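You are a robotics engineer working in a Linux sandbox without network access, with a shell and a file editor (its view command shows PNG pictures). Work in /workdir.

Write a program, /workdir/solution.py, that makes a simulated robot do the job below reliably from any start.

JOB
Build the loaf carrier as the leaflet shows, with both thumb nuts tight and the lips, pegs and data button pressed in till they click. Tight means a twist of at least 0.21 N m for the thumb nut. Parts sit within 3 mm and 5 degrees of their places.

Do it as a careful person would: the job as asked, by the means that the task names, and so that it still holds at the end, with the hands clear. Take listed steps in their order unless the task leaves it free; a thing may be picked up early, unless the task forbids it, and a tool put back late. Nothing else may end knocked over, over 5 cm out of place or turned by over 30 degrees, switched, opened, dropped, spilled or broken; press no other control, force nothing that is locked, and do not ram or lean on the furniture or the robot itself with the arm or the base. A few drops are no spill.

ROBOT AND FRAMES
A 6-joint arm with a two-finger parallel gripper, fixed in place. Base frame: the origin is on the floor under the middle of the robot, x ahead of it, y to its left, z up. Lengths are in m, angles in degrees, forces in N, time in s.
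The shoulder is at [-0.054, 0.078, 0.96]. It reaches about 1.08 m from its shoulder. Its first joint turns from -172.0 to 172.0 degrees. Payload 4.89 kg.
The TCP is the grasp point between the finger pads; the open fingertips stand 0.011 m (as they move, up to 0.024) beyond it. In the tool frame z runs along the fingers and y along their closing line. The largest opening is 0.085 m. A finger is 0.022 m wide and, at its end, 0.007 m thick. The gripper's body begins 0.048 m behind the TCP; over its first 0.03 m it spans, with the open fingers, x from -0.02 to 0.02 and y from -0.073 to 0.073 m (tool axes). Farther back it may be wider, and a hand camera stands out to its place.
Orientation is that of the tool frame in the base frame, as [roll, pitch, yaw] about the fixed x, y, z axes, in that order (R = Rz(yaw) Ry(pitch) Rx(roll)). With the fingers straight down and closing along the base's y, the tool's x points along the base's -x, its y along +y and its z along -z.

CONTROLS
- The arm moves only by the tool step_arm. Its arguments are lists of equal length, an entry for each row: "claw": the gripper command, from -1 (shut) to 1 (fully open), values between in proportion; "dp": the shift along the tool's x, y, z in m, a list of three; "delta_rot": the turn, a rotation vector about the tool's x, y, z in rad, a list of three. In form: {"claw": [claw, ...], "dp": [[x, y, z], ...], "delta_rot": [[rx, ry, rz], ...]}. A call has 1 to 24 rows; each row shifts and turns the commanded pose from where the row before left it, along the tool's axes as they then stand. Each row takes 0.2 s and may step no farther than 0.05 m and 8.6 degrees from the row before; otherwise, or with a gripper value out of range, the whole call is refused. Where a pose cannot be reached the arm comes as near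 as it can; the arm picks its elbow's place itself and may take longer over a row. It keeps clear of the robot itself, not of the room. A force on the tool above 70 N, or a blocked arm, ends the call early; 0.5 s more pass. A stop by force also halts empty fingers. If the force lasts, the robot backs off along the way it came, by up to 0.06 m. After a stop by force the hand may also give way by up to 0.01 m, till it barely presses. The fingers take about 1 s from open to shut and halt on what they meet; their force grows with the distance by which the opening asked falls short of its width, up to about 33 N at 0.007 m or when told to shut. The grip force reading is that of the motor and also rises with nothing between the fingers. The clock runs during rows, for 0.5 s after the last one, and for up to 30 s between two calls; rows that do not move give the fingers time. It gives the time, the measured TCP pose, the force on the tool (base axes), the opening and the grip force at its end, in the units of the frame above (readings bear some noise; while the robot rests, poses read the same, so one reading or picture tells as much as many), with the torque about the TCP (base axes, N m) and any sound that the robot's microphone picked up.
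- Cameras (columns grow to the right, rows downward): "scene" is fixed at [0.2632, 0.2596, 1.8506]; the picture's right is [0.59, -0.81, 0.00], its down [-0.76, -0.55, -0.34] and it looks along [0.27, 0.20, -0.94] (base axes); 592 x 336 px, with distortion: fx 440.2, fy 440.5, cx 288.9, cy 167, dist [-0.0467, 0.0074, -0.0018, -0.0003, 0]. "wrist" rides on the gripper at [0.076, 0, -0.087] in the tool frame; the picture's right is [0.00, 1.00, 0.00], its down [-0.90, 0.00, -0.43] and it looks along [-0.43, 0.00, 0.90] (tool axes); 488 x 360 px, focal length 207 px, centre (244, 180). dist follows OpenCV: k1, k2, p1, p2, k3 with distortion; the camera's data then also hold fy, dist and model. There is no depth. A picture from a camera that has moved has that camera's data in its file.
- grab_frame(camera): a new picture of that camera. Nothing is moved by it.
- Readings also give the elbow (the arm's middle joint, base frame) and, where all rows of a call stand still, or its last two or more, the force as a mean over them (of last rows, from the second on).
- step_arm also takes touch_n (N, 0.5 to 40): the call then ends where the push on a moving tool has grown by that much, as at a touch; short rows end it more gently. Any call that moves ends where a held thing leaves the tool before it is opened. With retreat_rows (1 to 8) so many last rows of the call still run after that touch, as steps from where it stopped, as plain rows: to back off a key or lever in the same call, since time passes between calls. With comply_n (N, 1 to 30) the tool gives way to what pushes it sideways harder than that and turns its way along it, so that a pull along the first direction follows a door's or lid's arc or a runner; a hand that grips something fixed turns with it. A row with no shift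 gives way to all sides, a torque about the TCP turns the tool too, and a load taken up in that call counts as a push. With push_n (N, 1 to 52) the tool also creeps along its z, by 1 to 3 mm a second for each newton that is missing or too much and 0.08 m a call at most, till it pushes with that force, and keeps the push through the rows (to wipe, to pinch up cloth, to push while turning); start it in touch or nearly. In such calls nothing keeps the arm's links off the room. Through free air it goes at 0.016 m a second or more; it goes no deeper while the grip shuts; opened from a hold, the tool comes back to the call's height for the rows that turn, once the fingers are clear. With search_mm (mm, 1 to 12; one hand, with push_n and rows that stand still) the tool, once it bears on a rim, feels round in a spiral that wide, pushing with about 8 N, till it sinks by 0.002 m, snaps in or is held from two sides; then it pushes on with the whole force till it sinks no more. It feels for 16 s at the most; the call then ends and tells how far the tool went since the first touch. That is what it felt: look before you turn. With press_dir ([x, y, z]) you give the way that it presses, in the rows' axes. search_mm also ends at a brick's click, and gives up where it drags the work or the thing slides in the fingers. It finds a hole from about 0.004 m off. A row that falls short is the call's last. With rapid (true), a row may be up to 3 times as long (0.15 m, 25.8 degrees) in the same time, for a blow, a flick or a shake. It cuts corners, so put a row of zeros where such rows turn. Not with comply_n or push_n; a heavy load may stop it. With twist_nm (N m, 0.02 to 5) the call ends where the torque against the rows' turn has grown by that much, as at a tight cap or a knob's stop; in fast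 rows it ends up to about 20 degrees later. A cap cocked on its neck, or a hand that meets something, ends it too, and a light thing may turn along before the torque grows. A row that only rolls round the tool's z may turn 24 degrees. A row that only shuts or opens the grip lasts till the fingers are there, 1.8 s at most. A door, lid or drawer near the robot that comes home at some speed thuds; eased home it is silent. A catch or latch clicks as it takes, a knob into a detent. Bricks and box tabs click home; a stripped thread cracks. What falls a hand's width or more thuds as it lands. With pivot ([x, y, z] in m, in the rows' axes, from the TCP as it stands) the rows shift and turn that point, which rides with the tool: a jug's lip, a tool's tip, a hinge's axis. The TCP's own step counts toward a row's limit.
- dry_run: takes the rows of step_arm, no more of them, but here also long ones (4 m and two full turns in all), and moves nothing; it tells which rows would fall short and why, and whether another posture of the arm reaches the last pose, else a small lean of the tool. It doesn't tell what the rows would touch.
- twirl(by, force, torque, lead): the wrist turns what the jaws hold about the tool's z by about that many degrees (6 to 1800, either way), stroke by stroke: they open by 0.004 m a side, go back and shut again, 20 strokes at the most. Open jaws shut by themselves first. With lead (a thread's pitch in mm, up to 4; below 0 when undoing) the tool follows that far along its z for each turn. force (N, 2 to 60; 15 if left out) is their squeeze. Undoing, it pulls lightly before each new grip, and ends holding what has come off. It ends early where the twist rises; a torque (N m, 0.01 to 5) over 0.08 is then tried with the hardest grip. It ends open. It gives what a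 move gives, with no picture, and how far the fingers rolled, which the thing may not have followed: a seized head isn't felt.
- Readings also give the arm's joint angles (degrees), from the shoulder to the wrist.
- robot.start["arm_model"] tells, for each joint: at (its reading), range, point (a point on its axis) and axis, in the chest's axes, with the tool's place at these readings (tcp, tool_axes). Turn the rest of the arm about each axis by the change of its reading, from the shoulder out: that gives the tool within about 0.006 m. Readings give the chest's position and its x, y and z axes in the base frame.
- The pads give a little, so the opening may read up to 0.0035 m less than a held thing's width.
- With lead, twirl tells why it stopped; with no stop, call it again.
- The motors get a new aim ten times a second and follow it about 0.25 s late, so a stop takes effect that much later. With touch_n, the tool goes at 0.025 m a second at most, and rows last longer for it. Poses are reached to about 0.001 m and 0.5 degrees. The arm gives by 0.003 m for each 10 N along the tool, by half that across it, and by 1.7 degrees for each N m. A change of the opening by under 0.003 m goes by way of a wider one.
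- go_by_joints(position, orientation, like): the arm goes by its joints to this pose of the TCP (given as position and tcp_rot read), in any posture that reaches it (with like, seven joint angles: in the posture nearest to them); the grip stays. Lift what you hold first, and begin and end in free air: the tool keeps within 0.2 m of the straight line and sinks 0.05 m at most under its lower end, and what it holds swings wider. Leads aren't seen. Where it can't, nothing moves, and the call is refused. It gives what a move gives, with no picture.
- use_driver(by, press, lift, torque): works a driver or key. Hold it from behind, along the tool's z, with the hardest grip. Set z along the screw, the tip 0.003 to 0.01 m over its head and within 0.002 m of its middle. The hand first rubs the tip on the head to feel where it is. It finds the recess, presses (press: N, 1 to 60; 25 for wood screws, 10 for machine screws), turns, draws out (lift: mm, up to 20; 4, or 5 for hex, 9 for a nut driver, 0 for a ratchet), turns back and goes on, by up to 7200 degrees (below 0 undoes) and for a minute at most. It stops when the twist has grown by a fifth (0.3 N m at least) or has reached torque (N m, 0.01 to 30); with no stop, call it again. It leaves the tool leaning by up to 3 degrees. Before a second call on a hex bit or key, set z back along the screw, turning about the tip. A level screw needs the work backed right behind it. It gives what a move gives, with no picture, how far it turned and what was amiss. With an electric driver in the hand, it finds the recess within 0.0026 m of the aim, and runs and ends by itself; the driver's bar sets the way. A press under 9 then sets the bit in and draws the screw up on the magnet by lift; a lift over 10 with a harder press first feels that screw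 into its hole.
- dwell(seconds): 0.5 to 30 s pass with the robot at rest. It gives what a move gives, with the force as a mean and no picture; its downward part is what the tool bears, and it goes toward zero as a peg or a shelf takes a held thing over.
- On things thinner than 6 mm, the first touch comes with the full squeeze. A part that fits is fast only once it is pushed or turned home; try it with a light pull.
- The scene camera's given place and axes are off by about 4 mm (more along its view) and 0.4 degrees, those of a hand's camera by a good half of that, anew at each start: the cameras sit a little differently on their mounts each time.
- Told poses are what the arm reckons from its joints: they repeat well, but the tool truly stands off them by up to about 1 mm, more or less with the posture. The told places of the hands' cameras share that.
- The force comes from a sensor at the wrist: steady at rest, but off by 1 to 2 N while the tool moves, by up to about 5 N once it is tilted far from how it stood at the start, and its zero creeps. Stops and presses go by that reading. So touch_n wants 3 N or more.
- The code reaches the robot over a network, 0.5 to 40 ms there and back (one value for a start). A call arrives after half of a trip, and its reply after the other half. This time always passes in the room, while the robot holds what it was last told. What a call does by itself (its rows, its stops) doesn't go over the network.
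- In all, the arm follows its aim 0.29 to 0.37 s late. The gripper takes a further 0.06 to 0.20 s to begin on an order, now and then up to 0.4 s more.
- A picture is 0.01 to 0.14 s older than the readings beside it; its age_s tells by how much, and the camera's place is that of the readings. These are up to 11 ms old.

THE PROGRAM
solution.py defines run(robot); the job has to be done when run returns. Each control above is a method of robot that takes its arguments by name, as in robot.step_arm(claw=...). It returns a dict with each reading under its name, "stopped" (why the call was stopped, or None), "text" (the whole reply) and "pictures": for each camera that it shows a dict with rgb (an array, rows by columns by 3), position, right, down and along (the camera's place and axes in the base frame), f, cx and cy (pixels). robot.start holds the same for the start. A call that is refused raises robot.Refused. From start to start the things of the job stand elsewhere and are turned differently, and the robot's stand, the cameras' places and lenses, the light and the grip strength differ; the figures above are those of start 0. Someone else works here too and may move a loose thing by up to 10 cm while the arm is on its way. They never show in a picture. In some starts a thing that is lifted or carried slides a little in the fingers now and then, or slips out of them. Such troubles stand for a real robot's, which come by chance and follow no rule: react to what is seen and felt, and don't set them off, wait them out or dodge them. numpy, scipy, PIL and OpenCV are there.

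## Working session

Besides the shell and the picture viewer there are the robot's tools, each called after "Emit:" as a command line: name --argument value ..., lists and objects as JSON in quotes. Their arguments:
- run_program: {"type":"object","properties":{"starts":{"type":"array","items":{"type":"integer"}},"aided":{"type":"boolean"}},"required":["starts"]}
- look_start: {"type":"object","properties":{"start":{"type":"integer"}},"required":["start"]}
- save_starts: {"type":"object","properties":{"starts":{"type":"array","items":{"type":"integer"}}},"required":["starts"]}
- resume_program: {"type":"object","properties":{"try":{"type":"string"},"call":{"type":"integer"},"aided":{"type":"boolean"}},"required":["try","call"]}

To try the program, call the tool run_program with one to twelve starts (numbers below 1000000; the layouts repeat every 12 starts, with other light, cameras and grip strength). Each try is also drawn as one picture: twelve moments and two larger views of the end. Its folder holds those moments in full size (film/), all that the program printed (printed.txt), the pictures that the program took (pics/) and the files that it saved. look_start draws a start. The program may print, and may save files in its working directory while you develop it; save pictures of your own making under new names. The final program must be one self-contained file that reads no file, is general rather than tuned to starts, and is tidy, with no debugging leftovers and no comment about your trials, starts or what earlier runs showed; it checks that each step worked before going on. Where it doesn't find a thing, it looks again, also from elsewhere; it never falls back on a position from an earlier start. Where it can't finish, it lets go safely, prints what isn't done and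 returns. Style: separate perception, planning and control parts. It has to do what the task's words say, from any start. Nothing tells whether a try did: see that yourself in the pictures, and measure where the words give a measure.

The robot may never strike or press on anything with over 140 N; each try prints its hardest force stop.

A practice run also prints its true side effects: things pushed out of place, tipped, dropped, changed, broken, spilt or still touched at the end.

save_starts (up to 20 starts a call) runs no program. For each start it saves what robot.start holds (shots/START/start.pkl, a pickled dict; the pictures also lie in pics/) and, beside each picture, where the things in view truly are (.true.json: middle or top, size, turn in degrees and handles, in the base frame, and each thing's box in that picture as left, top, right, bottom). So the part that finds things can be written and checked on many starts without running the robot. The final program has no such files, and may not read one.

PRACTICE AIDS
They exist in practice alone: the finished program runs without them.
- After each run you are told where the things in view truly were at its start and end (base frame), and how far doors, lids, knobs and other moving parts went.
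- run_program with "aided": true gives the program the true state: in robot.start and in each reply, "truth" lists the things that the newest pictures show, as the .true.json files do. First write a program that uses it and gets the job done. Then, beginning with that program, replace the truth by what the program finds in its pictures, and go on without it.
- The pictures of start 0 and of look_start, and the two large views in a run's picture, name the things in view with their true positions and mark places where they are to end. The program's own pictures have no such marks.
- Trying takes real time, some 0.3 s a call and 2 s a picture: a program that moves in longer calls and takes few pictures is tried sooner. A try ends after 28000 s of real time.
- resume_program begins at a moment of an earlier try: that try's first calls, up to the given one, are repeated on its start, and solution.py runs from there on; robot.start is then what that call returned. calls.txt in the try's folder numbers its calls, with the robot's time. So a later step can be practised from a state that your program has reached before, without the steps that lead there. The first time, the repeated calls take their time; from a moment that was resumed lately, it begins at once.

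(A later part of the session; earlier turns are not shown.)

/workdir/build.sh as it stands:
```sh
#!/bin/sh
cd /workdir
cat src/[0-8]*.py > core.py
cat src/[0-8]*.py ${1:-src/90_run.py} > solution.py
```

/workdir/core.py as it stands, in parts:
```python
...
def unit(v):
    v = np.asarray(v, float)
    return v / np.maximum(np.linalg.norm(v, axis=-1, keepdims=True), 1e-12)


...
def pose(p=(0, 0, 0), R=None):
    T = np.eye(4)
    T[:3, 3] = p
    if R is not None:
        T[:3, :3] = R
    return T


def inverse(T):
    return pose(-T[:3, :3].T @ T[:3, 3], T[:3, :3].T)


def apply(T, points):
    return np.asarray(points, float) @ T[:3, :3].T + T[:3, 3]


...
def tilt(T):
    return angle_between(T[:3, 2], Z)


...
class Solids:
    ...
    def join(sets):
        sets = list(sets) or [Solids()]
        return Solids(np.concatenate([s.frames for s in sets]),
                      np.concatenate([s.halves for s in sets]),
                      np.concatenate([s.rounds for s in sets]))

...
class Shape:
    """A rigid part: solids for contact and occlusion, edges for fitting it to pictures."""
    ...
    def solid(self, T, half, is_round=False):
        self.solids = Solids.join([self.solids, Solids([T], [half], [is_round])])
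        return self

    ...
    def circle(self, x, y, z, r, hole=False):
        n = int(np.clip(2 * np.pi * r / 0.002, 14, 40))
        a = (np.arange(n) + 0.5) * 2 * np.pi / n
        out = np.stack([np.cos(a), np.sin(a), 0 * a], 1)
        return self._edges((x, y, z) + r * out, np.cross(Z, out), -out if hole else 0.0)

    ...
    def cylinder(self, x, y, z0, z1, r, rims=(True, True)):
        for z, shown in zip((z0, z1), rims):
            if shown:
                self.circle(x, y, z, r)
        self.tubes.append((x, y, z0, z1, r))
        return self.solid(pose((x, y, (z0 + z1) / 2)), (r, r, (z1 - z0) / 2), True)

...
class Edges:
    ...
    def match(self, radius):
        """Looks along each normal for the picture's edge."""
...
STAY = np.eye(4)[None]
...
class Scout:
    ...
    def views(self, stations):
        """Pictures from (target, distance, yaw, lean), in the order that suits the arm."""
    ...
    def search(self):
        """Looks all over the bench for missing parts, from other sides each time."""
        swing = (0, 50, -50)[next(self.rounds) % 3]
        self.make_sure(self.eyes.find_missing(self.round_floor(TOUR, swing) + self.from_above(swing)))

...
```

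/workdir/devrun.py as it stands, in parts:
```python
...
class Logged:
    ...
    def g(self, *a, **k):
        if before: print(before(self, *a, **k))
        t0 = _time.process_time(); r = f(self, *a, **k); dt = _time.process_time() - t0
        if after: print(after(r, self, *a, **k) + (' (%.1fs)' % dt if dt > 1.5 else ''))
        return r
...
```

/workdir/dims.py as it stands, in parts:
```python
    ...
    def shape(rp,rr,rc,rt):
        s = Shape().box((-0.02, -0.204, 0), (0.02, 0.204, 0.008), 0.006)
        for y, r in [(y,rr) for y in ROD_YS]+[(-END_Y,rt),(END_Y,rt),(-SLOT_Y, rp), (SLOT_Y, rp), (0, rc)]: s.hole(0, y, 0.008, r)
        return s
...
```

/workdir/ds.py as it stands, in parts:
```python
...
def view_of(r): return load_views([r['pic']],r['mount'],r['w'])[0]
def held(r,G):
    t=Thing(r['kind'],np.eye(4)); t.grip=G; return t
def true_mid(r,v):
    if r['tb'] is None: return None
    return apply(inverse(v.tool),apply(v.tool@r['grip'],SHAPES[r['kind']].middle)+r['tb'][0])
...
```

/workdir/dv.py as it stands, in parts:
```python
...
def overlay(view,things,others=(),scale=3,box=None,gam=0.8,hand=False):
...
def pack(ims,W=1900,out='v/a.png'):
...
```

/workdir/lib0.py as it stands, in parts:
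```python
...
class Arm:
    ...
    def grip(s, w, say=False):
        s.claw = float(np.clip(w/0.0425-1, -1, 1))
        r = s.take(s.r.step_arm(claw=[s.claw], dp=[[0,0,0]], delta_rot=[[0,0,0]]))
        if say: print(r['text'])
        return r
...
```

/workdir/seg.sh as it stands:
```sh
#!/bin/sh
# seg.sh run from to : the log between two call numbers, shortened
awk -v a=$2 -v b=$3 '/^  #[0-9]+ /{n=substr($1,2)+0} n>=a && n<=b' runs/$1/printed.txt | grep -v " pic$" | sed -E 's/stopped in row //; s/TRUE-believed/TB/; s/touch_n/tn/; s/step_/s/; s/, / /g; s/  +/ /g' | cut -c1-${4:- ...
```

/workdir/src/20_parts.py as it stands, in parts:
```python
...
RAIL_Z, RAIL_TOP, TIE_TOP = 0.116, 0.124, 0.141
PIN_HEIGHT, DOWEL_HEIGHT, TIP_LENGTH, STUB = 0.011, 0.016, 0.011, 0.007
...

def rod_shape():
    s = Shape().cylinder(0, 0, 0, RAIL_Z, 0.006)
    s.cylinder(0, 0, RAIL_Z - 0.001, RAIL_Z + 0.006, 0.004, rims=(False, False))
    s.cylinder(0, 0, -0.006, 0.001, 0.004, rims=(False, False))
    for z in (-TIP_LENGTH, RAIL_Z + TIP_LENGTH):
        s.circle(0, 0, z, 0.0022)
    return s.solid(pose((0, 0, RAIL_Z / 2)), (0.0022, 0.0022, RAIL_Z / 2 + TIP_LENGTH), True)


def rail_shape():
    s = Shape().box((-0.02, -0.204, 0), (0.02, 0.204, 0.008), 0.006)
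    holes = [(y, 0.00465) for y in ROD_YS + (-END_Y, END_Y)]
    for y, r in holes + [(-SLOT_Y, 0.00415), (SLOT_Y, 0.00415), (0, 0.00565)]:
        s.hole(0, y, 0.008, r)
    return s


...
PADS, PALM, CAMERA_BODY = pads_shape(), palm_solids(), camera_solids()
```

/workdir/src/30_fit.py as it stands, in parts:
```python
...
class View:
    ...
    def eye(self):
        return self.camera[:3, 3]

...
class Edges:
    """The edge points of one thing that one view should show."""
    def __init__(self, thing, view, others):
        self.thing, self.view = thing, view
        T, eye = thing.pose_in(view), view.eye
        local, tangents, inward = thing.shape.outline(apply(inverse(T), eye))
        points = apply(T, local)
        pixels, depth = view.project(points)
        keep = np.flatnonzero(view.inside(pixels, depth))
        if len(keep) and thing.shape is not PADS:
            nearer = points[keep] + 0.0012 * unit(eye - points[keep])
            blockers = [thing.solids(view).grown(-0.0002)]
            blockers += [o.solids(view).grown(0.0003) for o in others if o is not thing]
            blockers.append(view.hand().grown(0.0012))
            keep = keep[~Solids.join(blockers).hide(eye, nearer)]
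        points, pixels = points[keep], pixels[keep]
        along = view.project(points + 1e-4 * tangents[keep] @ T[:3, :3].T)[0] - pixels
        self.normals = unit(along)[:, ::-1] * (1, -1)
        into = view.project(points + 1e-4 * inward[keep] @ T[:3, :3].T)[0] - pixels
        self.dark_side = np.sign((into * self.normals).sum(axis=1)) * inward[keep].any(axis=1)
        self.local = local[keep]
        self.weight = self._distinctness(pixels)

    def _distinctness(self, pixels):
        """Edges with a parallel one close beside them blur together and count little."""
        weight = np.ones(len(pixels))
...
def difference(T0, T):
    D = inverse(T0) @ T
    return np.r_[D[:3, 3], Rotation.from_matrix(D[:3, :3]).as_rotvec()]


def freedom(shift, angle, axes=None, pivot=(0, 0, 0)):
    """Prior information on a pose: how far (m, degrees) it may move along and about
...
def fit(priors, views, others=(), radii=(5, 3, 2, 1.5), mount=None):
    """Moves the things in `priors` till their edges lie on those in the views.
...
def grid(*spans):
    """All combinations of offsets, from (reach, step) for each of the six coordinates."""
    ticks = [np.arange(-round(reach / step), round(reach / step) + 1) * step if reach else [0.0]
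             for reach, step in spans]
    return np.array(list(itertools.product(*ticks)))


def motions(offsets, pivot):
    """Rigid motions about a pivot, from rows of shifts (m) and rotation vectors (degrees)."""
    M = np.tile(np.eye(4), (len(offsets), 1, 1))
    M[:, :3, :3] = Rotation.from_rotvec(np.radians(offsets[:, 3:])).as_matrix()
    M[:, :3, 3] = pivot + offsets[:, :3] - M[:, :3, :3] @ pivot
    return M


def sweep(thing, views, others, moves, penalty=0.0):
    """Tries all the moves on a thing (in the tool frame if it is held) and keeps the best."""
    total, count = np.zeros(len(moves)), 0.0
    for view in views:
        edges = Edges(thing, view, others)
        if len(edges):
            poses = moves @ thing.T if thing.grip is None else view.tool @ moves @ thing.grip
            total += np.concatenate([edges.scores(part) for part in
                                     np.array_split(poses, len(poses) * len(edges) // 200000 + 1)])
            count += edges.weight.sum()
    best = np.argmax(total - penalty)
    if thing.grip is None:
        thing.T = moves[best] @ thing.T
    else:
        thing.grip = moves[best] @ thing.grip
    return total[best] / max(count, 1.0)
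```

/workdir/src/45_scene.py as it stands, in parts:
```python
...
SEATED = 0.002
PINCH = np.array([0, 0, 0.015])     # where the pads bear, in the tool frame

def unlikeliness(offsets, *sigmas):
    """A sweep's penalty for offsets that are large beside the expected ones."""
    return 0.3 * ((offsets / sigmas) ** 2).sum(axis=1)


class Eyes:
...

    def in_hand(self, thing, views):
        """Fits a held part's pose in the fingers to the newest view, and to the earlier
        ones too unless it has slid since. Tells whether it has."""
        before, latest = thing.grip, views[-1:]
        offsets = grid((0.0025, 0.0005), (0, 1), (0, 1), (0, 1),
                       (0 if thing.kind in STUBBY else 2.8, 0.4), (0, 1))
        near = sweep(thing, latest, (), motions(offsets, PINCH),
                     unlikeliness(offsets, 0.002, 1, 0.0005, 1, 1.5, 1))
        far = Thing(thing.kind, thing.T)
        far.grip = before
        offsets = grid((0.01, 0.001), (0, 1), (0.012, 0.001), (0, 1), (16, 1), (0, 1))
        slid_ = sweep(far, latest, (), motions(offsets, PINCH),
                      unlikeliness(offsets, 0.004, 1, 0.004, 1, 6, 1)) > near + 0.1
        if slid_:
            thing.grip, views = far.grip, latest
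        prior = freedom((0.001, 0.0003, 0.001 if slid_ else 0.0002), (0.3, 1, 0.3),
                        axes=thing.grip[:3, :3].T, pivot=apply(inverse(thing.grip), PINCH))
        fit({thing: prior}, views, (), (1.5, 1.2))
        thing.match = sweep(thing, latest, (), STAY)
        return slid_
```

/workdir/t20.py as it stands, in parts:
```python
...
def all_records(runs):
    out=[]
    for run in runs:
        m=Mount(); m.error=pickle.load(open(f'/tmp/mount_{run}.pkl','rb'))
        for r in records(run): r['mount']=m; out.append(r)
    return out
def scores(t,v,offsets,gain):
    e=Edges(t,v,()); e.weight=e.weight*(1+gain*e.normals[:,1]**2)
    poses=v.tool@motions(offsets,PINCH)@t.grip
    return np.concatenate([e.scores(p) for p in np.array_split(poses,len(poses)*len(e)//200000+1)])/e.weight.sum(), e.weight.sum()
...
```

View /workdir/v/a.png

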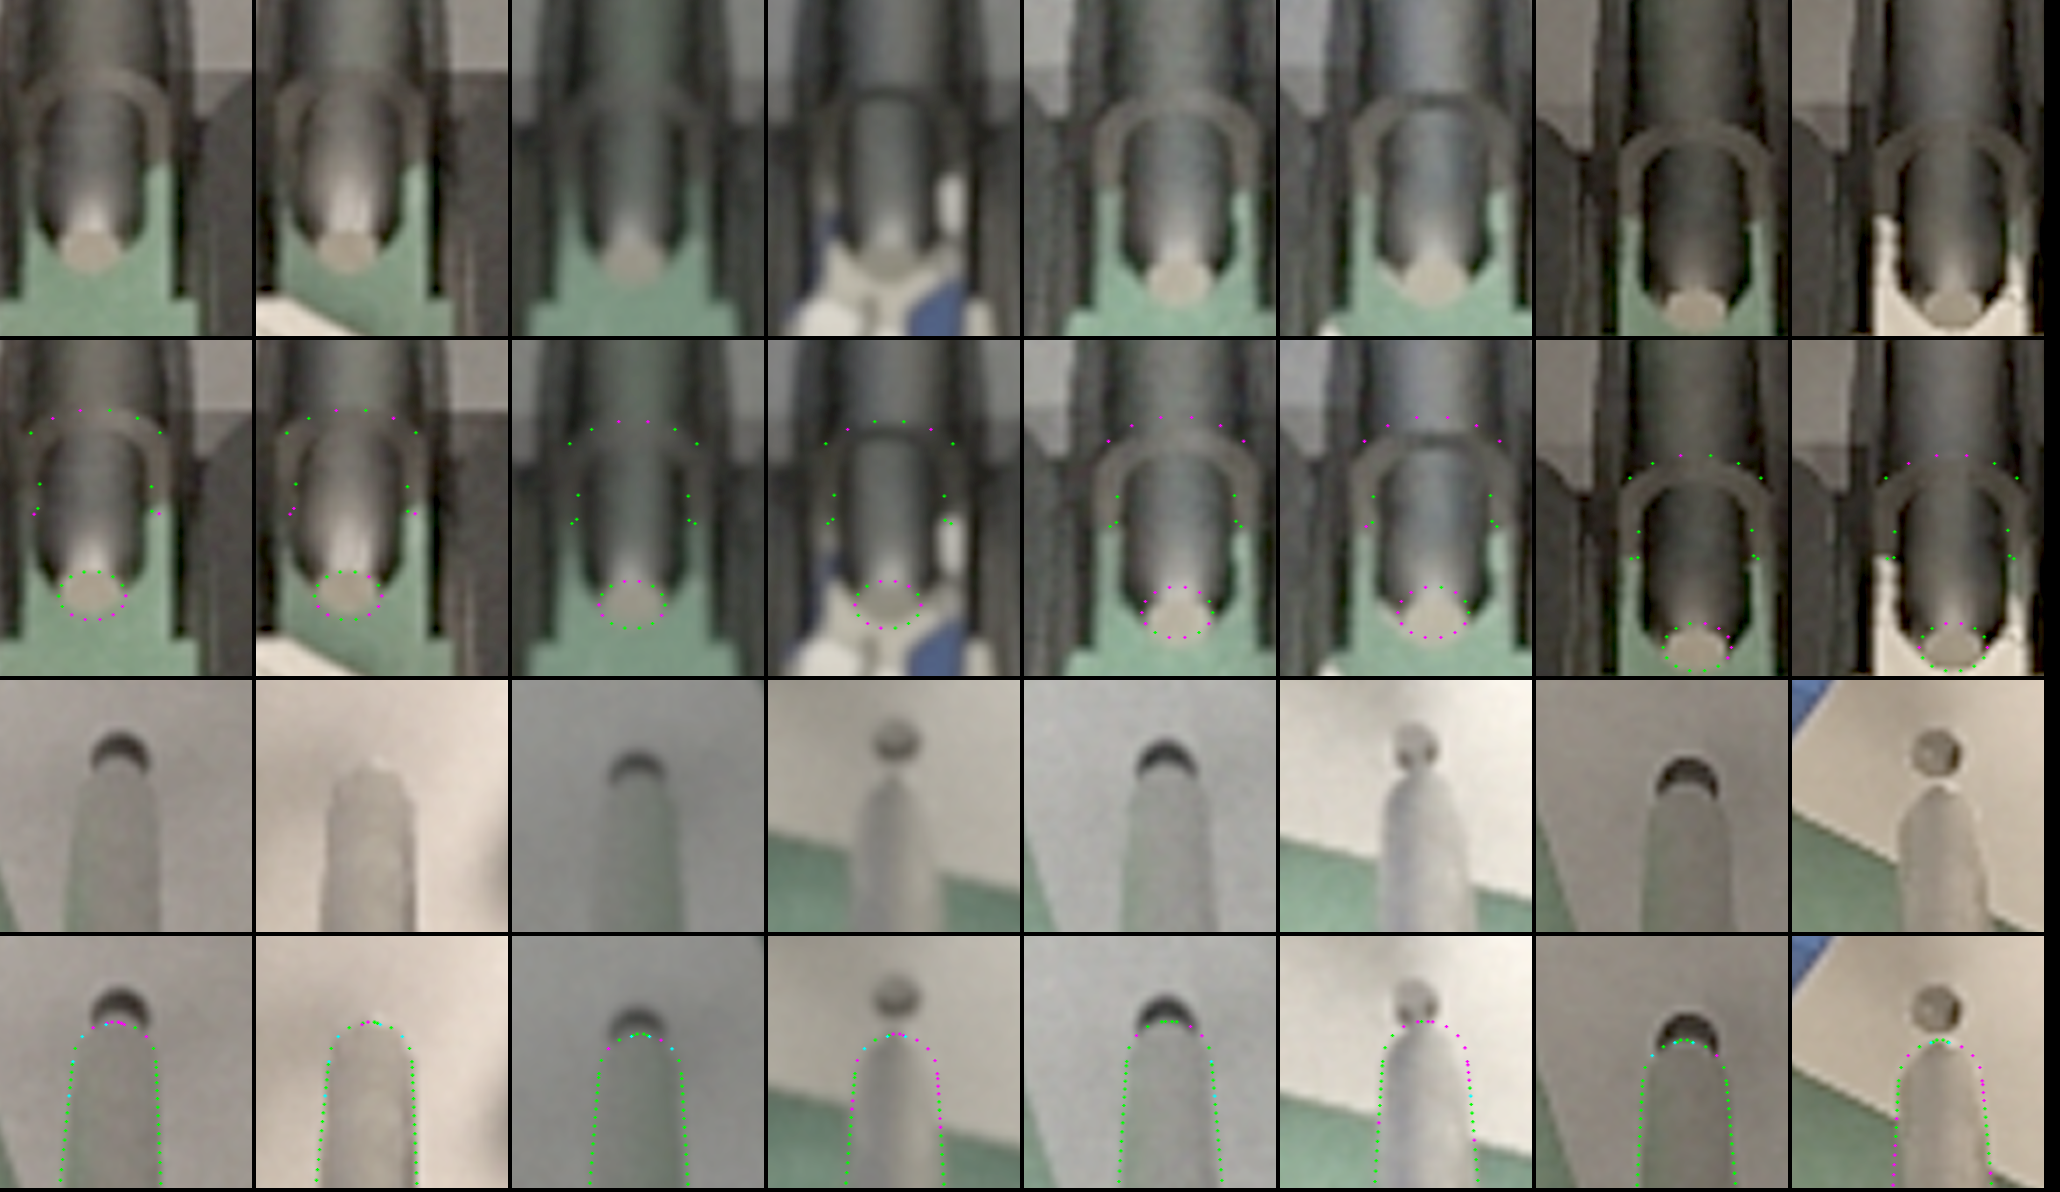

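```bash
cd /workdir && python3 - <<'EOF'
p='src/30_fit.py'; s=open(p).read()
s=s.replace("""        self.weight = self._distinctness(pixels)
""","""        self.weight = self._distinctness(pixels)
        if thing.grip is not None and thing.shape is not PADS:
            self.weight *= 0.4 + 1.6 * self.normals[:, 1] ** 2      # a slide moves the cross edges
""")
old=s[s.index("def sweep("):]
new='''def scores(thing, views, others, moves):
    """How many of a thing's edge points lie on edges after each of some moves (given in the
    tool frame if it is held), and how many points there are."""
    total, count = np.zeros(len(moves)), 0.0
    for view in views:
        edges = Edges(thing, view, others)
        if len(edges):
            poses = moves @ thing.T if thing.grip is None else view.tool @ moves @ thing.grip
            total += np.concatenate([edges.scores(part) for part in
                                     np.array_split(poses, len(poses) * len(edges) // 200000 + 1)])
            count += edges.weight.sum()
    return total, max(count, 1.0)


def sweep(thing, views, others, moves, penalty=0.0):
    """Makes the best of some moves. Returns the share of the points that then lie on edges."""
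    total, count = scores(thing, views, others, moves)
    best = np.argmax(total - penalty)
    if thing.grip is None:
        thing.T = moves[best] @ thing.T
    else:
        thing.grip = moves[best] @ thing.grip
    return total[best] / count


'''
s=s.replace(old,new)
open(p,'w').write(s)

p='src/20_parts.py'; s=open(p).read()
old=s[s.index("def rod_shape():"):s.index("def rail_shape():")]
new='''def rod_shape():
    s = Shape().cylinder(0, 0, 0, RAIL_Z, 0.006)
    s.cylinder(0, 0, RAIL_Z, RAIL_Z + 0.007, 0.004, rims=(True, False))
    s.cylinder(0, 0, -0.007, 0, 0.004, rims=(False, True))
    for z in (-TIP_LENGTH, RAIL_Z + TIP_LENGTH):
        s.circle(0, 0, z, 0.002)
    return s.solid(pose((0, 0, RAIL_Z / 2)), (0.002, 0.002, RAIL_Z / 2 + TIP_LENGTH), True)


'''
s=s.replace(old,new)
open(p,'w').write(s)

p='src/45_scene.py'; s=open(p).read()
old=s[s.index("    def in_hand(self"):]
new='''

class Grip:
    """Follows the pose of a held part in the fingers. The pads centre and square the part,
    so it can only shift and turn in the plane between them."""

    def __init__(self, thing):
        self.thing, self.start, self.views = thing, thing.grip, []
        self.touched = False        # whether it has been pushed against something since the last view

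    def update(self, view):
        """Takes in a new view. Tells whether the part has slid since the one before."""
        thing = self.thing
        near = grid((0.002, 0.0004), (0, 1), (0.0008, 0.0004), (0, 1), (0.3, 0.3), (0, 1))
        far, cost = self._slides([v.tool for v in self.views[-1:] + [view]])
        cost = np.r_[unlikeliness(near, 0.006, 1, 0.004, 1, 2, 1), SLIDE_MARGIN + cost]
        moves = motions(np.vstack([near, far]), PINCH)
        total, count = scores(thing, [view], (), moves)
        best = np.argmax(total / count - cost)
        slid_ = best >= len(near)
        if slid_ or not self.views:
            self.start, self.views = moves[best] @ thing.grip, []
        self.views, self.touched = self.views[-2:] + [view], False
        thing.grip = self.start
        prior = freedom((0.0005, 0.0002, 0.0005), (0.1, 0.5 if slid_ else 0.1, 0.2),
                        axes=thing.grip[:3, :3].T, pivot=apply(inverse(thing.grip), PINCH))
        fit({thing: prior}, self.views, (), (1.5, 1.2))
        if slid_:
            self.start = thing.grip
        thing.match = sweep(thing, [view], (), STAY)
        return slid_

    def _slides(self, tools):
        """The ways in which the part may have slid between some tool poses, and their costs.
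        Its weight draws it down and turns it; a push may also drive it up."""
        downs = np.array([unit(-T[2, :3] * (1, 0, 1)) for T in tools])
        arm = apply(self.thing.grip, self.thing.shape.middle) - PINCH
        swing = min(0.4 + 300 * np.abs(np.cross(downs, arm)[:, 1]).max() + 6 * self.touched, 10)
        stray = 0.001 + 0.002 * np.linalg.norm(downs[0] - downs[-1])
        offsets = grid((2.5 * stray, 0.0007), (0, 1), (0.024, 0.0007), (0, 1),
                       (3 * swing, min(swing / 2, 0.7)), (0, 1))
        offsets = offsets[offsets[:, 2] > (-0.014 if self.touched else -0.001)]
        cost = unlikeliness(offsets, 8 * stray, 1, 0.1, 1, 8 * swing, 1)
        down = unit(downs.sum(axis=0))
        offsets[:, :3] = offsets[:, :3] @ [np.cross(Y, down), Y, down]
        return offsets, cost


'''
s=s.replace(old,new)
s=s.replace("PINCH = np.array([0, 0, 0.015])     # where the pads bear, in the tool frame","SLIDE_MARGIN = 0.035    # how much better a view has to agree with a slide than with none\nPINCH = np.array([0, 0, 0.012])     # where the pads bear, in the tool frame")
open(p,'w').write(s)
EOF
grep -n "PINCH" src/*.py | grep -v 45_scene; ./build.sh devrun.py
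cat > t22.py <<'EOF'
from t20 import *
import time
last=None
for r in all_records(sys.argv[1:]):
    v=view_of(r); tm=true_mid(r,v)
    if r['n']==0: t=held(r,r['first']); g=Grip(t)
    else: g.touched=r['call']-last>8
    last=r['call']; touched=g.touched; t0=time.time()
    s=g.update(v); d=difference(np.eye(4),pose(-PINCH)@t.grip@inverse(r['first'])@pose(PINCH)); G=t.grip
    e=None if tm is None else ((apply(G,t.shape.middle)-tm)*1000)
    odd=s or r['n']>1 or (e is not None and (abs(e[0])>1.3 or abs(e[2])>1.7))
    if odd or '-a' in sys.argv: print('%s %3d %-5s %d %s%s m%.2f x%4.1f y%4.1f z%4.1f p%5.1f'%(r['run'][-1],r['call'],r['kind'][:5],r['n'],'T' if touched else '-','S' if s else '-',t.match,*(d[:3]*1e3),np.degrees(d[4])),
      '' if tm is None else 'e %4.1f %4.1f t %2.0f/%2.0f'%(*e[[0,2]],tilt(v.tool@G),r['tb'][2]),'%.0fs'%(time.time()-t0))
EOF
(python3 t22.py 017_start0 017_start6 > /tmp/a.txt & python3 t22.py 017_start9 017_start7 > /tmp/b.txt; wait); cat /tmp/a.txt /tmp/b.txt | sed -E 's/  +/ /g'
```

```text
src/60_grasps.py:68:    anchor = apply(hold.tool, PINCH)
src/60_grasps.py:131:        options = [(turned(T, Z, skew, apply(T, PINCH)), skew, S)
0 90 lip 2 -- m0.80 x 1.1 y 0.1 z 0.3 p 0.0 e 0.5 0.7 t 0/ 0 0s
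0 271 end p 2 TS m0.69 x 1.0 y-0.1 z 1.4 p -5.3 e -1.0 2.8 t 1/ 1 1s
0 340 end p 3 TS m0.78 x 2.0 y-0.0 z 2.4 p -8.3 e -0.7 1.1 t 5/ 4 1s
0 342 end p 4 -- m0.76 x 2.1 y 0.0 z 2.4 p -8.3 e -0.7 1.7 t 5/ 6 0s
0 380 end p 2 T- m0.66 x 1.3 y-0.1 z-0.1 p -0.0 e 0.1 0.6 t 1/ 1 1s
0 405 end p 3 T- m0.75 x 1.2 y-0.1 z 0.1 p -0.1 e -0.2 0.3 t 1/ 1 1s
0 447 end p 2 TS m0.77 x 1.2 y-0.1 z 3.2 p -2.2 e -0.9 1.5 t 3/ 2 1s
0 471 end p 3 T- m0.78 x 1.1 y 0.0 z 3.1 p -2.2 e -0.2 1.0 t 1/ 1 1s
0 522 end p 2 TS m0.75 x 2.1 y-0.0 z 5.7 p -2.8 e -0.1 1.3 t 2/ 2 1s
0 554 end p 3 T- m0.85 x 2.1 y 0.0 z 5.6 p -2.9 e -0.8 1.5 t 0/ 1 1s
0 569 end p 1 -S m0.78 x 2.0 y-0.1 z 5.9 p -1.8 e -1.2 1.3 t 2/ 1 0s
0 627 end p 2 TS m0.74 x 3.6 y 0.0 z15.6 p -5.9 e -0.5 1.5 t 3/ 3 1s
0 629 end p 3 -- m0.79 x 3.7 y 0.0 z15.4 p -5.9 e -0.6 0.6 t 4/ 4 0s
0 631 end p 4 -- m0.85 x 3.7 y 0.0 z15.4 p -5.9 e -0.9 1.2 t 0/ 0 0s
0 775 rod 2 TS m0.59 x 1.0 y 0.0 z 2.5 p 3.4 e 0.3 -0.1 t 17/17 1s
0 874 rod 1 -S m0.52 x-0.9 y-0.1 z 3.9 p 0.3 e -1.6 1.6 t 16/16 0s
6 80 lip 0 -- m0.66 x-0.6 y 0.1 z-0.1 p -0.0 e 2.3 -2.1 t 0/ 0 0s
6 83 lip 1 -- m0.67 x-0.6 y 0.1 z-0.1 p 0.0 e 2.5 -3.2 t 0/ 0 0s
6 157 divid 1 -- m0.64 x 0.3 y-0.0 z-0.1 p 0.3 e 2.0 -1.3 t 0/ 0 0s
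6 170 end p 0 -S m0.83 x-1.8 y-0.0 z 2.9 p -0.2 e 0.4 -0.2 t 0/ 0 0s
6 198 end p 0 -S m0.50 x 0.1 y 0.0 z-0.6 p -3.4 e -1.4 -6.8 t 3/ 4 0s
6 200 end p 1 -S m0.80 x 2.1 y-0.0 z-3.1 p -0.3 e -5.1 -14.7 t 1/15 0s
6 351 nut 0 -- m0.77 x-1.0 y 0.0 z 0.4 p 0.0 e 54.8 -14.5 t 0/36 0s
6 353 nut 1 -- m0.77 x-1.2 y 0.0 z 0.7 p 0.0 e -290.6 -170.9 t 0/36 0s
6 378 nut 0 -- m0.65 x-0.1 y 0.1 z 0.3 p 0.0 e -1.7 1.5 t 35/36 0s
6 380 nut 1 -- m0.69 x-0.3 y 0.1 z 0.6 p 0.0 e -1.3 2.1 t 1/ 3 0s
9 91 lip 1 -- m0.55 x 0.3 y-0.0 z 0.4 p 0.0 e 1.2 -2.3 t 1/ 3 0s
9 146 divid 1 -S m0.77 x-0.5 y 0.0 z 4.8 p -0.2 e -0.3 0.1 t 1/ 1 0s
9 148 divid 2 -- m0.80 x-0.6 y 0.0 z 4.9 p -0.2 e -0.9 0.0 t 4/ 4 0s
9 216 divid 3 TS m0.76 x-1.1 y-0.0 z10.6 p -0.3 e -0.5 1.0 t 4/ 4 0s
9 218 divid 4 -- m0.78 x-1.2 y-0.0 z10.7 p -0.3 e -0.9 1.2 t 2/ 2 0s
9 276 end p 2 T- m0.70 x 0.4 y 0.1 z 0.2 p -0.3 e -0.3 0.3 t 0/ 0 1s
9 325 end p 2 TS m0.76 x 1.7 y 0.0 z 2.2 p -2.1 e -0.4 -3.4 t 1/ 0 1s
9 348 end p 3 T- m0.71 x 1.4 y-0.0 z 2.9 p -2.1 e -0.6 -2.4 t 1/ 1 1s
9 411 end p 4 TS m0.36 x 2.8 y-0.1 z 0.0 p 2.9 e 2.8 -5.0 t 5/ 5 1s
9 448 end p 2 T- m0.76 x 0.3 y 0.1 z 0.3 p -0.4 e 0.2 0.2 t 0/ 0 1s
9 563 rod 2 TS m0.50 x-0.2 y 0.1 z-1.1 p 9.0 e 0.4 -1.0 t 11/12 0s
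9 632 rod 3 TS m0.59 x-1.2 y 0.1 z-0.9 p 20.6 e 2.2 -2.0 t 21/21 1s
9 634 rod 4 -- m0.53 x-1.4 y 0.2 z-0.8 p 20.6 e 2.1 -1.3 t 5/ 6 0s
9 741 rod 0 -S m0.53 x-0.5 y-0.0 z19.1 p -0.0 e -0.1 1.1 t 0/ 0 0s
9 789 rod 0 -- m0.46 x-0.4 y 0.1 z 0.4 p 0.3 e -3.0 2.9 t 90/90 0s
9 792 rod 1 -S m0.61 x 3.5 y-0.0 z 4.5 p 24.7 e 17.6 15.3 t 11/167 1s
9 794 rod 2 -S m0.57 x 1.3 y 0.0 z 3.6 p 10.8 e 5.6 9.6 t 15/155 0s
9 796 rod 3 -S m0.55 x 3.3 y 0.0 z 4.7 p 24.7 e 17.9 15.3 t 12/168 0s
9 798 rod 4 -S m0.57 x 1.0 y 0.0 z 3.8 p 9.3 e 3.8 9.4 t 13/159 0s
7 365 nut 0 -- m0.76 x-0.5 y 0.1 z 0.3 p 0.0 e 452.1 5.8 t 0/ 0 0s
7 381 nut 1 -- m0.76 x-1.2 y 0.0 z 1.1 p 0.0 e -0.5 -38.3 t 0/ 0 0s
```

```bash
cd /workdir && cat > t23.py <<'EOF'
from t20 import *
ims=[]
for spec in sys.argv[1:]:
    run,calls=spec.split(':'); calls=list(map(int,calls.split(','))); last=0
    for r in all_records([run]):
        if not r['carry']<=max(calls) or not any(0<=c-r['call']<200 for c in calls): continue
        v=view_of(r)
        if r['n']==0: t=held(r,r['first']); g=Grip(t)
        elif 't' not in globals(): continue
        else: g.touched=r['call']-last>8
        last=r['call']; g.update(v)
        if r['call'] in calls:
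            box=(174,0,314,330)
            ims+=[overlay(v,[held(r,r['first'])],box=box,scale=2),overlay(v,[t],box=box,scale=2)]
pack(ims,W=1720)
EOF
python3 t23.py 017_start6:198,200 017_start9:411,789,792,794; ./seg.sh 017_start6 191 210 150 | grep -v "^ was"
```

```text
 floor 0.80 floor [711.4 394. 756.3] [ 0. -0. 12.2] m0.00 TB [ 0.6 -0. 0.2] yaw -78.0 tilt 0
 height 0.0 end plate [670. 585.6 756.3] [ 0. -0. 12.2] m0.81 TB [1. 0.4 0.7] yaw -78.0 tilt 0
== t352 #191 CARRY end plate [759.4 809.2 744. ] [ 0. -0. 0.1] m0.00 -> plate rack cost 11.7 lean 45 open 48
 #192 t358 s15 [675.3 794.3 840.9] [180.0 45.2 -160.1] F[1.3 -0.4 0.3] T[0.03 0.2 0.11] w49.0 
 track end plate [756.9 808.3 743.9] [-0. -0. 0.5] m0.72 TB [3.1 1.7 0.1] yaw -90.0 tilt 0
 #194 t359 s1 [680.2 795.9 832.4] [-180.0 45.1 -159.6] F[1.4 -0.4 0.6] T[0.01 0.24 0.12] w49.0 
 #195 t361 s7 tn=8 [702.4 803.7 808.4] [-179.9 45.0 -159.6] F[1.2 -0.6 0.3] T[0.04 0.18 0.14] w49.0 
 #196 t362 s1 [701.9 804.1 808.9] [179.8 45.1 -160.4] F[0.6 1.9 0.6] T[0.13 0.18 -0.21] w25.6 
 #197 t364 s6 [703.4 803.4 824.6] [-180.0 44.5 -160.4] F[3.0 -1.1 -6.0] T[0.0 0.46 -0.31] w24.1 
 hand slid=False end plate(hand) [ 4.8 -0.1 85.6] [-180. -43.5 180. ] m0.41 TB [ 7.7 -12. -3.8] yaw -87.0 tilt 4
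 #199 t367 s11 [553.8 770.3 852.6] [-180.0 43.5 179.9] F[1.1 -0.6 -2.6] T[0.07 0.34 0.1] w15.8 
 hand slid=False end plate(hand) [ 4.9 0.2 85.5] [-179.8 -44.3 180. ] m0.71 TB [ 2.2 0.6 -14.3] yaw -90.0 tilt 15
 #201 t369 s3 [552.4 769.8 837.6] [-179.9 45.3 179.9] F[-0.4 -0.8 3.0] T[0.06 -0.14 0.05] w15.8 
 #202 t370 s2 [552.9 769.4 836.2] [-179.6 44.6 -180.0] F[-0.4 -0.8 1.8] T[0.03 -0.27 0.12] w15.8 
 lined [-0.4 0.1 0.3] 0.34
 #203 t372 s11 tn=7 [552.6 769.5 823.7] [-179.8 44.2 180.0] F[0.7 -0.2 2.9] T[0.01 0.37 0.08] w15.8 9: touch 
 left 3.2
 #204 t374 s1 [552.5 769.5 823.8] [-179.7 44.2 179.9] F[0.7 -0.7 0.1] T[0.06 0.12 0.1] w23.8 
 #205 t376 s6 [521.8 769.3 856.2] [-179.3 43.8 -179.8] F[1.4 -0.9 -0.1] T[0.09 0.15 0.11] w23.8 
 track end plate [609.7 769.6 755.9] [ 0. -0. 0.4] m0.74 TB [ 0.3 -0.6 0.1] yaw -90.0 tilt 0
== t376 #206 CARRY end plate [609.7 769.6 755.9] [ 0. -0. 0.4] m0.74 -> floor cost 0.5 lean 25 open 32
 #207 t379 s10 [597.6 769.7 899.7] [-179.8 24.6 -179.5] F[1.0 -0.5 -0.1] T[0.08 0.13 0.04] w31.7 
 track end plate [609.9 769. 755.9] [ 0. -0. -0.1] m0.88 TB [ 0.1 -0. 0.1] yaw -90.0 tilt 0
 #209 t380 s2 [602.2 769.7 889.8] [-179.8 24.6 180.0] F[0.5 -0.1 0.6] T[0.02 0.09 0.03] w31.7 
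 #210 t382 s7 tn=8 [616.1 769.6 858.2] [-179.8 24.6 180.0] F[0.3 -0.1 0.1] T[0.02 0.07 0.02] w31.7 
```

View /workdir/v/a.png

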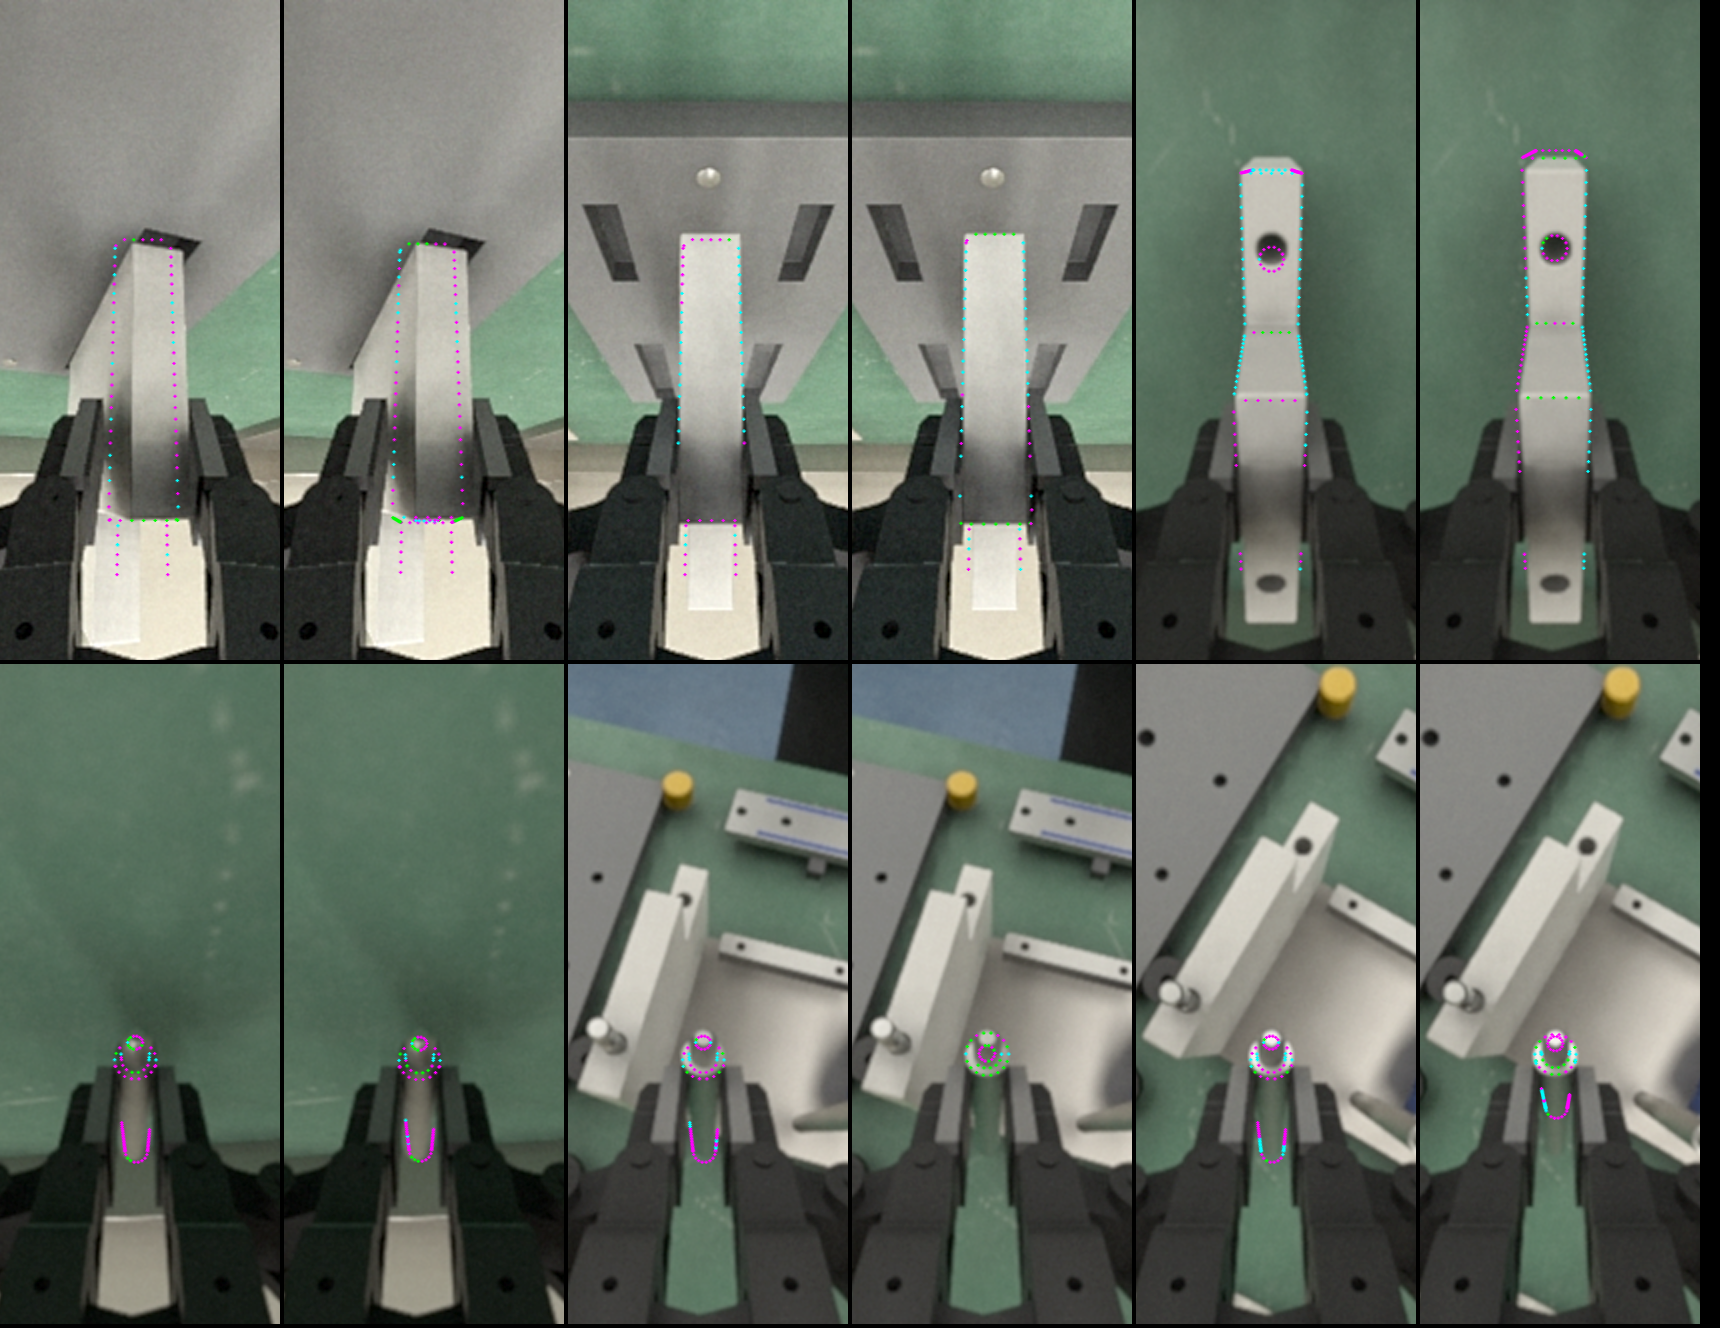

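```bash
cd /workdir && python3 - <<'EOF'
import re
for s in (6,7,9,0):
    out=[];cur=None
    for l in open(f'runs/017_start{s}/printed.txt'):
        m=re.search(r'CARRY (\w+).*-> (\w+).*lean (\d+)',l)
        if m: cur=[m.group(1)+('' if m.group(2)=='floor' else '>'+m.group(2))+'/'+m.group(3)]; out.append(cur)
        elif cur is not None:
            m=re.match(r' (left|rolled) (\S+)',l)
            if m: cur.append(m.group(2)+('r' if m.group(1)=='rolled' else ''))
            if 'heard=' in l: cur.append(re.search(r'heard=(\w+)',l).group(1))
    print(s,' | '.join(' '.join(c[:12]) for c in out if len(c)>1 and (s in (6,7) or c[0][:3] in('lip','peg','div'))))
EOF
for n in $(grep -B6 "out of reach or blocked" runs/017_start7/printed.txt | grep "touch_n=8" | sed -E 's/.*#([0-9]+) .*/\1/'); do ./seg.sh 017_start7 $((n-2)) $n 150; done; grep -B3 -A3 LEAST_SPARE src/50_reach.py | head -20
```

```text
6 lip/0 snap 0.9 | lip/7 snap 0.7 | lip>bench/45 -0.1 | lip/0 snap 1.0 | divider/7 0.4 | divider/35 1.8 | end/55 144.1 143.3 143.5 142.7 126.9 124.9 21.2 15.9 1.9 | end>plate/45 3.2 | end/25 124.4 21.0 5.7 0.3 | rod/0 0.4 | rod/0 0.3 | rod/0 0.4 | rod/0 0.5 | rod/0 0.6 | rod/0 0.6 | rail/0 0.8 | nut/0 7.1 6.8r | nut>bench/7 -0.7 | nut/0 7.8 7.6r | button/0 4.8 snap 0.1 | peg/0 5.2 snap -0.1 | peg/0 5.6 snap 0.0
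7 lip/0 snap 0.8 | lip/0 snap 0.2 | lip/0 snap 0.7 | divider/0 0.7 | divider/0 1.0 | end/7 124.5 21.4 0.7 | end/35 124.1 124.2 19.4 0.0 | rod/0 0.7 | rod/0 0.3 | rod/0 0.4 | rod/0 0.7 | rod/0 0.4 | rod/0 11.5 11.2 11.5 11.5 0.8 | rail/0 0.2 | nut/0 7.2 6.8r | nut>bench/15 -1.0 | nut/0 7.9 7.5r | button/7 4.1 snap -0.3 | peg/0 5.7 snap 0.4 | peg/0 4.4 snap -0.5
9 lip/15 snap 0.8 | lip/0 snap 1.1 | lip/25 5.1 4.7 13.8 12.1 snap 1.5 | peg>rod/70 0.1 | divider/0 0.7 | divider/0 13.9 13.6 14.0 13.9 13.9 13.8 13.8 13.7 13.8 13.7 13.8
0 lip/0 10.3 10.2 10.6 10.6 10.3 10.2 10.6 10.6 10.8 10.8 snap | lip/0 snap 1.2 | lip/7 12.6 12.2 12.2 12.2 snap 2.2 | peg>rod/0 -0.7 | divider/0 0.9 | divider/15 0.9
 track nut [655.8 134.9 739.5] [-0. 0. 90.] m0.62 TB [ 40.2 436.1 141. ] yaw 130.0 tilt 0
 #325 t727 s2 [656. 134.5 813.4] [180.0 0.2 -90.1] F[0.5 -0.2 0.2] T[0.03 0.11 -0.01] w48.4 
 #326 t729 s7 tn=8 [656.5 134.8 789.1] [-180.0 0.4 -90.0] F[0.1 -1.3 1.4] T[0.19 0.09 0.03] w48.4 7: touch 
 track nut [656.1 134.8 739.5] [-0. 0. 90.] m0.56 TB [ 39.9 436.2 141. ] yaw 130.0 tilt 0
 #343 t761 s2 [656.3 128.9 803.1] [-180.0 6.9 -89.8] F[0.1 -0.3 -0.2] T[0.03 0.06 0.02] w48.4 
 #344 t763 s7 tn=8 [656.8 132.1 783. ] [-179.9 7.5 -89.7] F[0.3 0.5 2.2] T[0.04 0.11 -0.04] w48.4 7: touch 
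 track button [769.8 341.7 746.8] [ 0. -0. 165.2] m0.79 TRUE none
 #404 t1022 s2 [768.3 341.8 807.8] [-180.0 0.1 -14.5] F[0.2 0.2 0.1] T[-0.04 0.05 0.0] w40.5 
 #405 t1024 s7 tn=8 [768.4 342.1 797. ] [-180.0 0.2 -14.5] F[0.8 0.4 0.9] T[-0.06 0.17 0.02] w40.5 5: touch 
    return Cloud(SHAPES[kind].skin)


LEAST_SPARE = 0.004


class Space:
```

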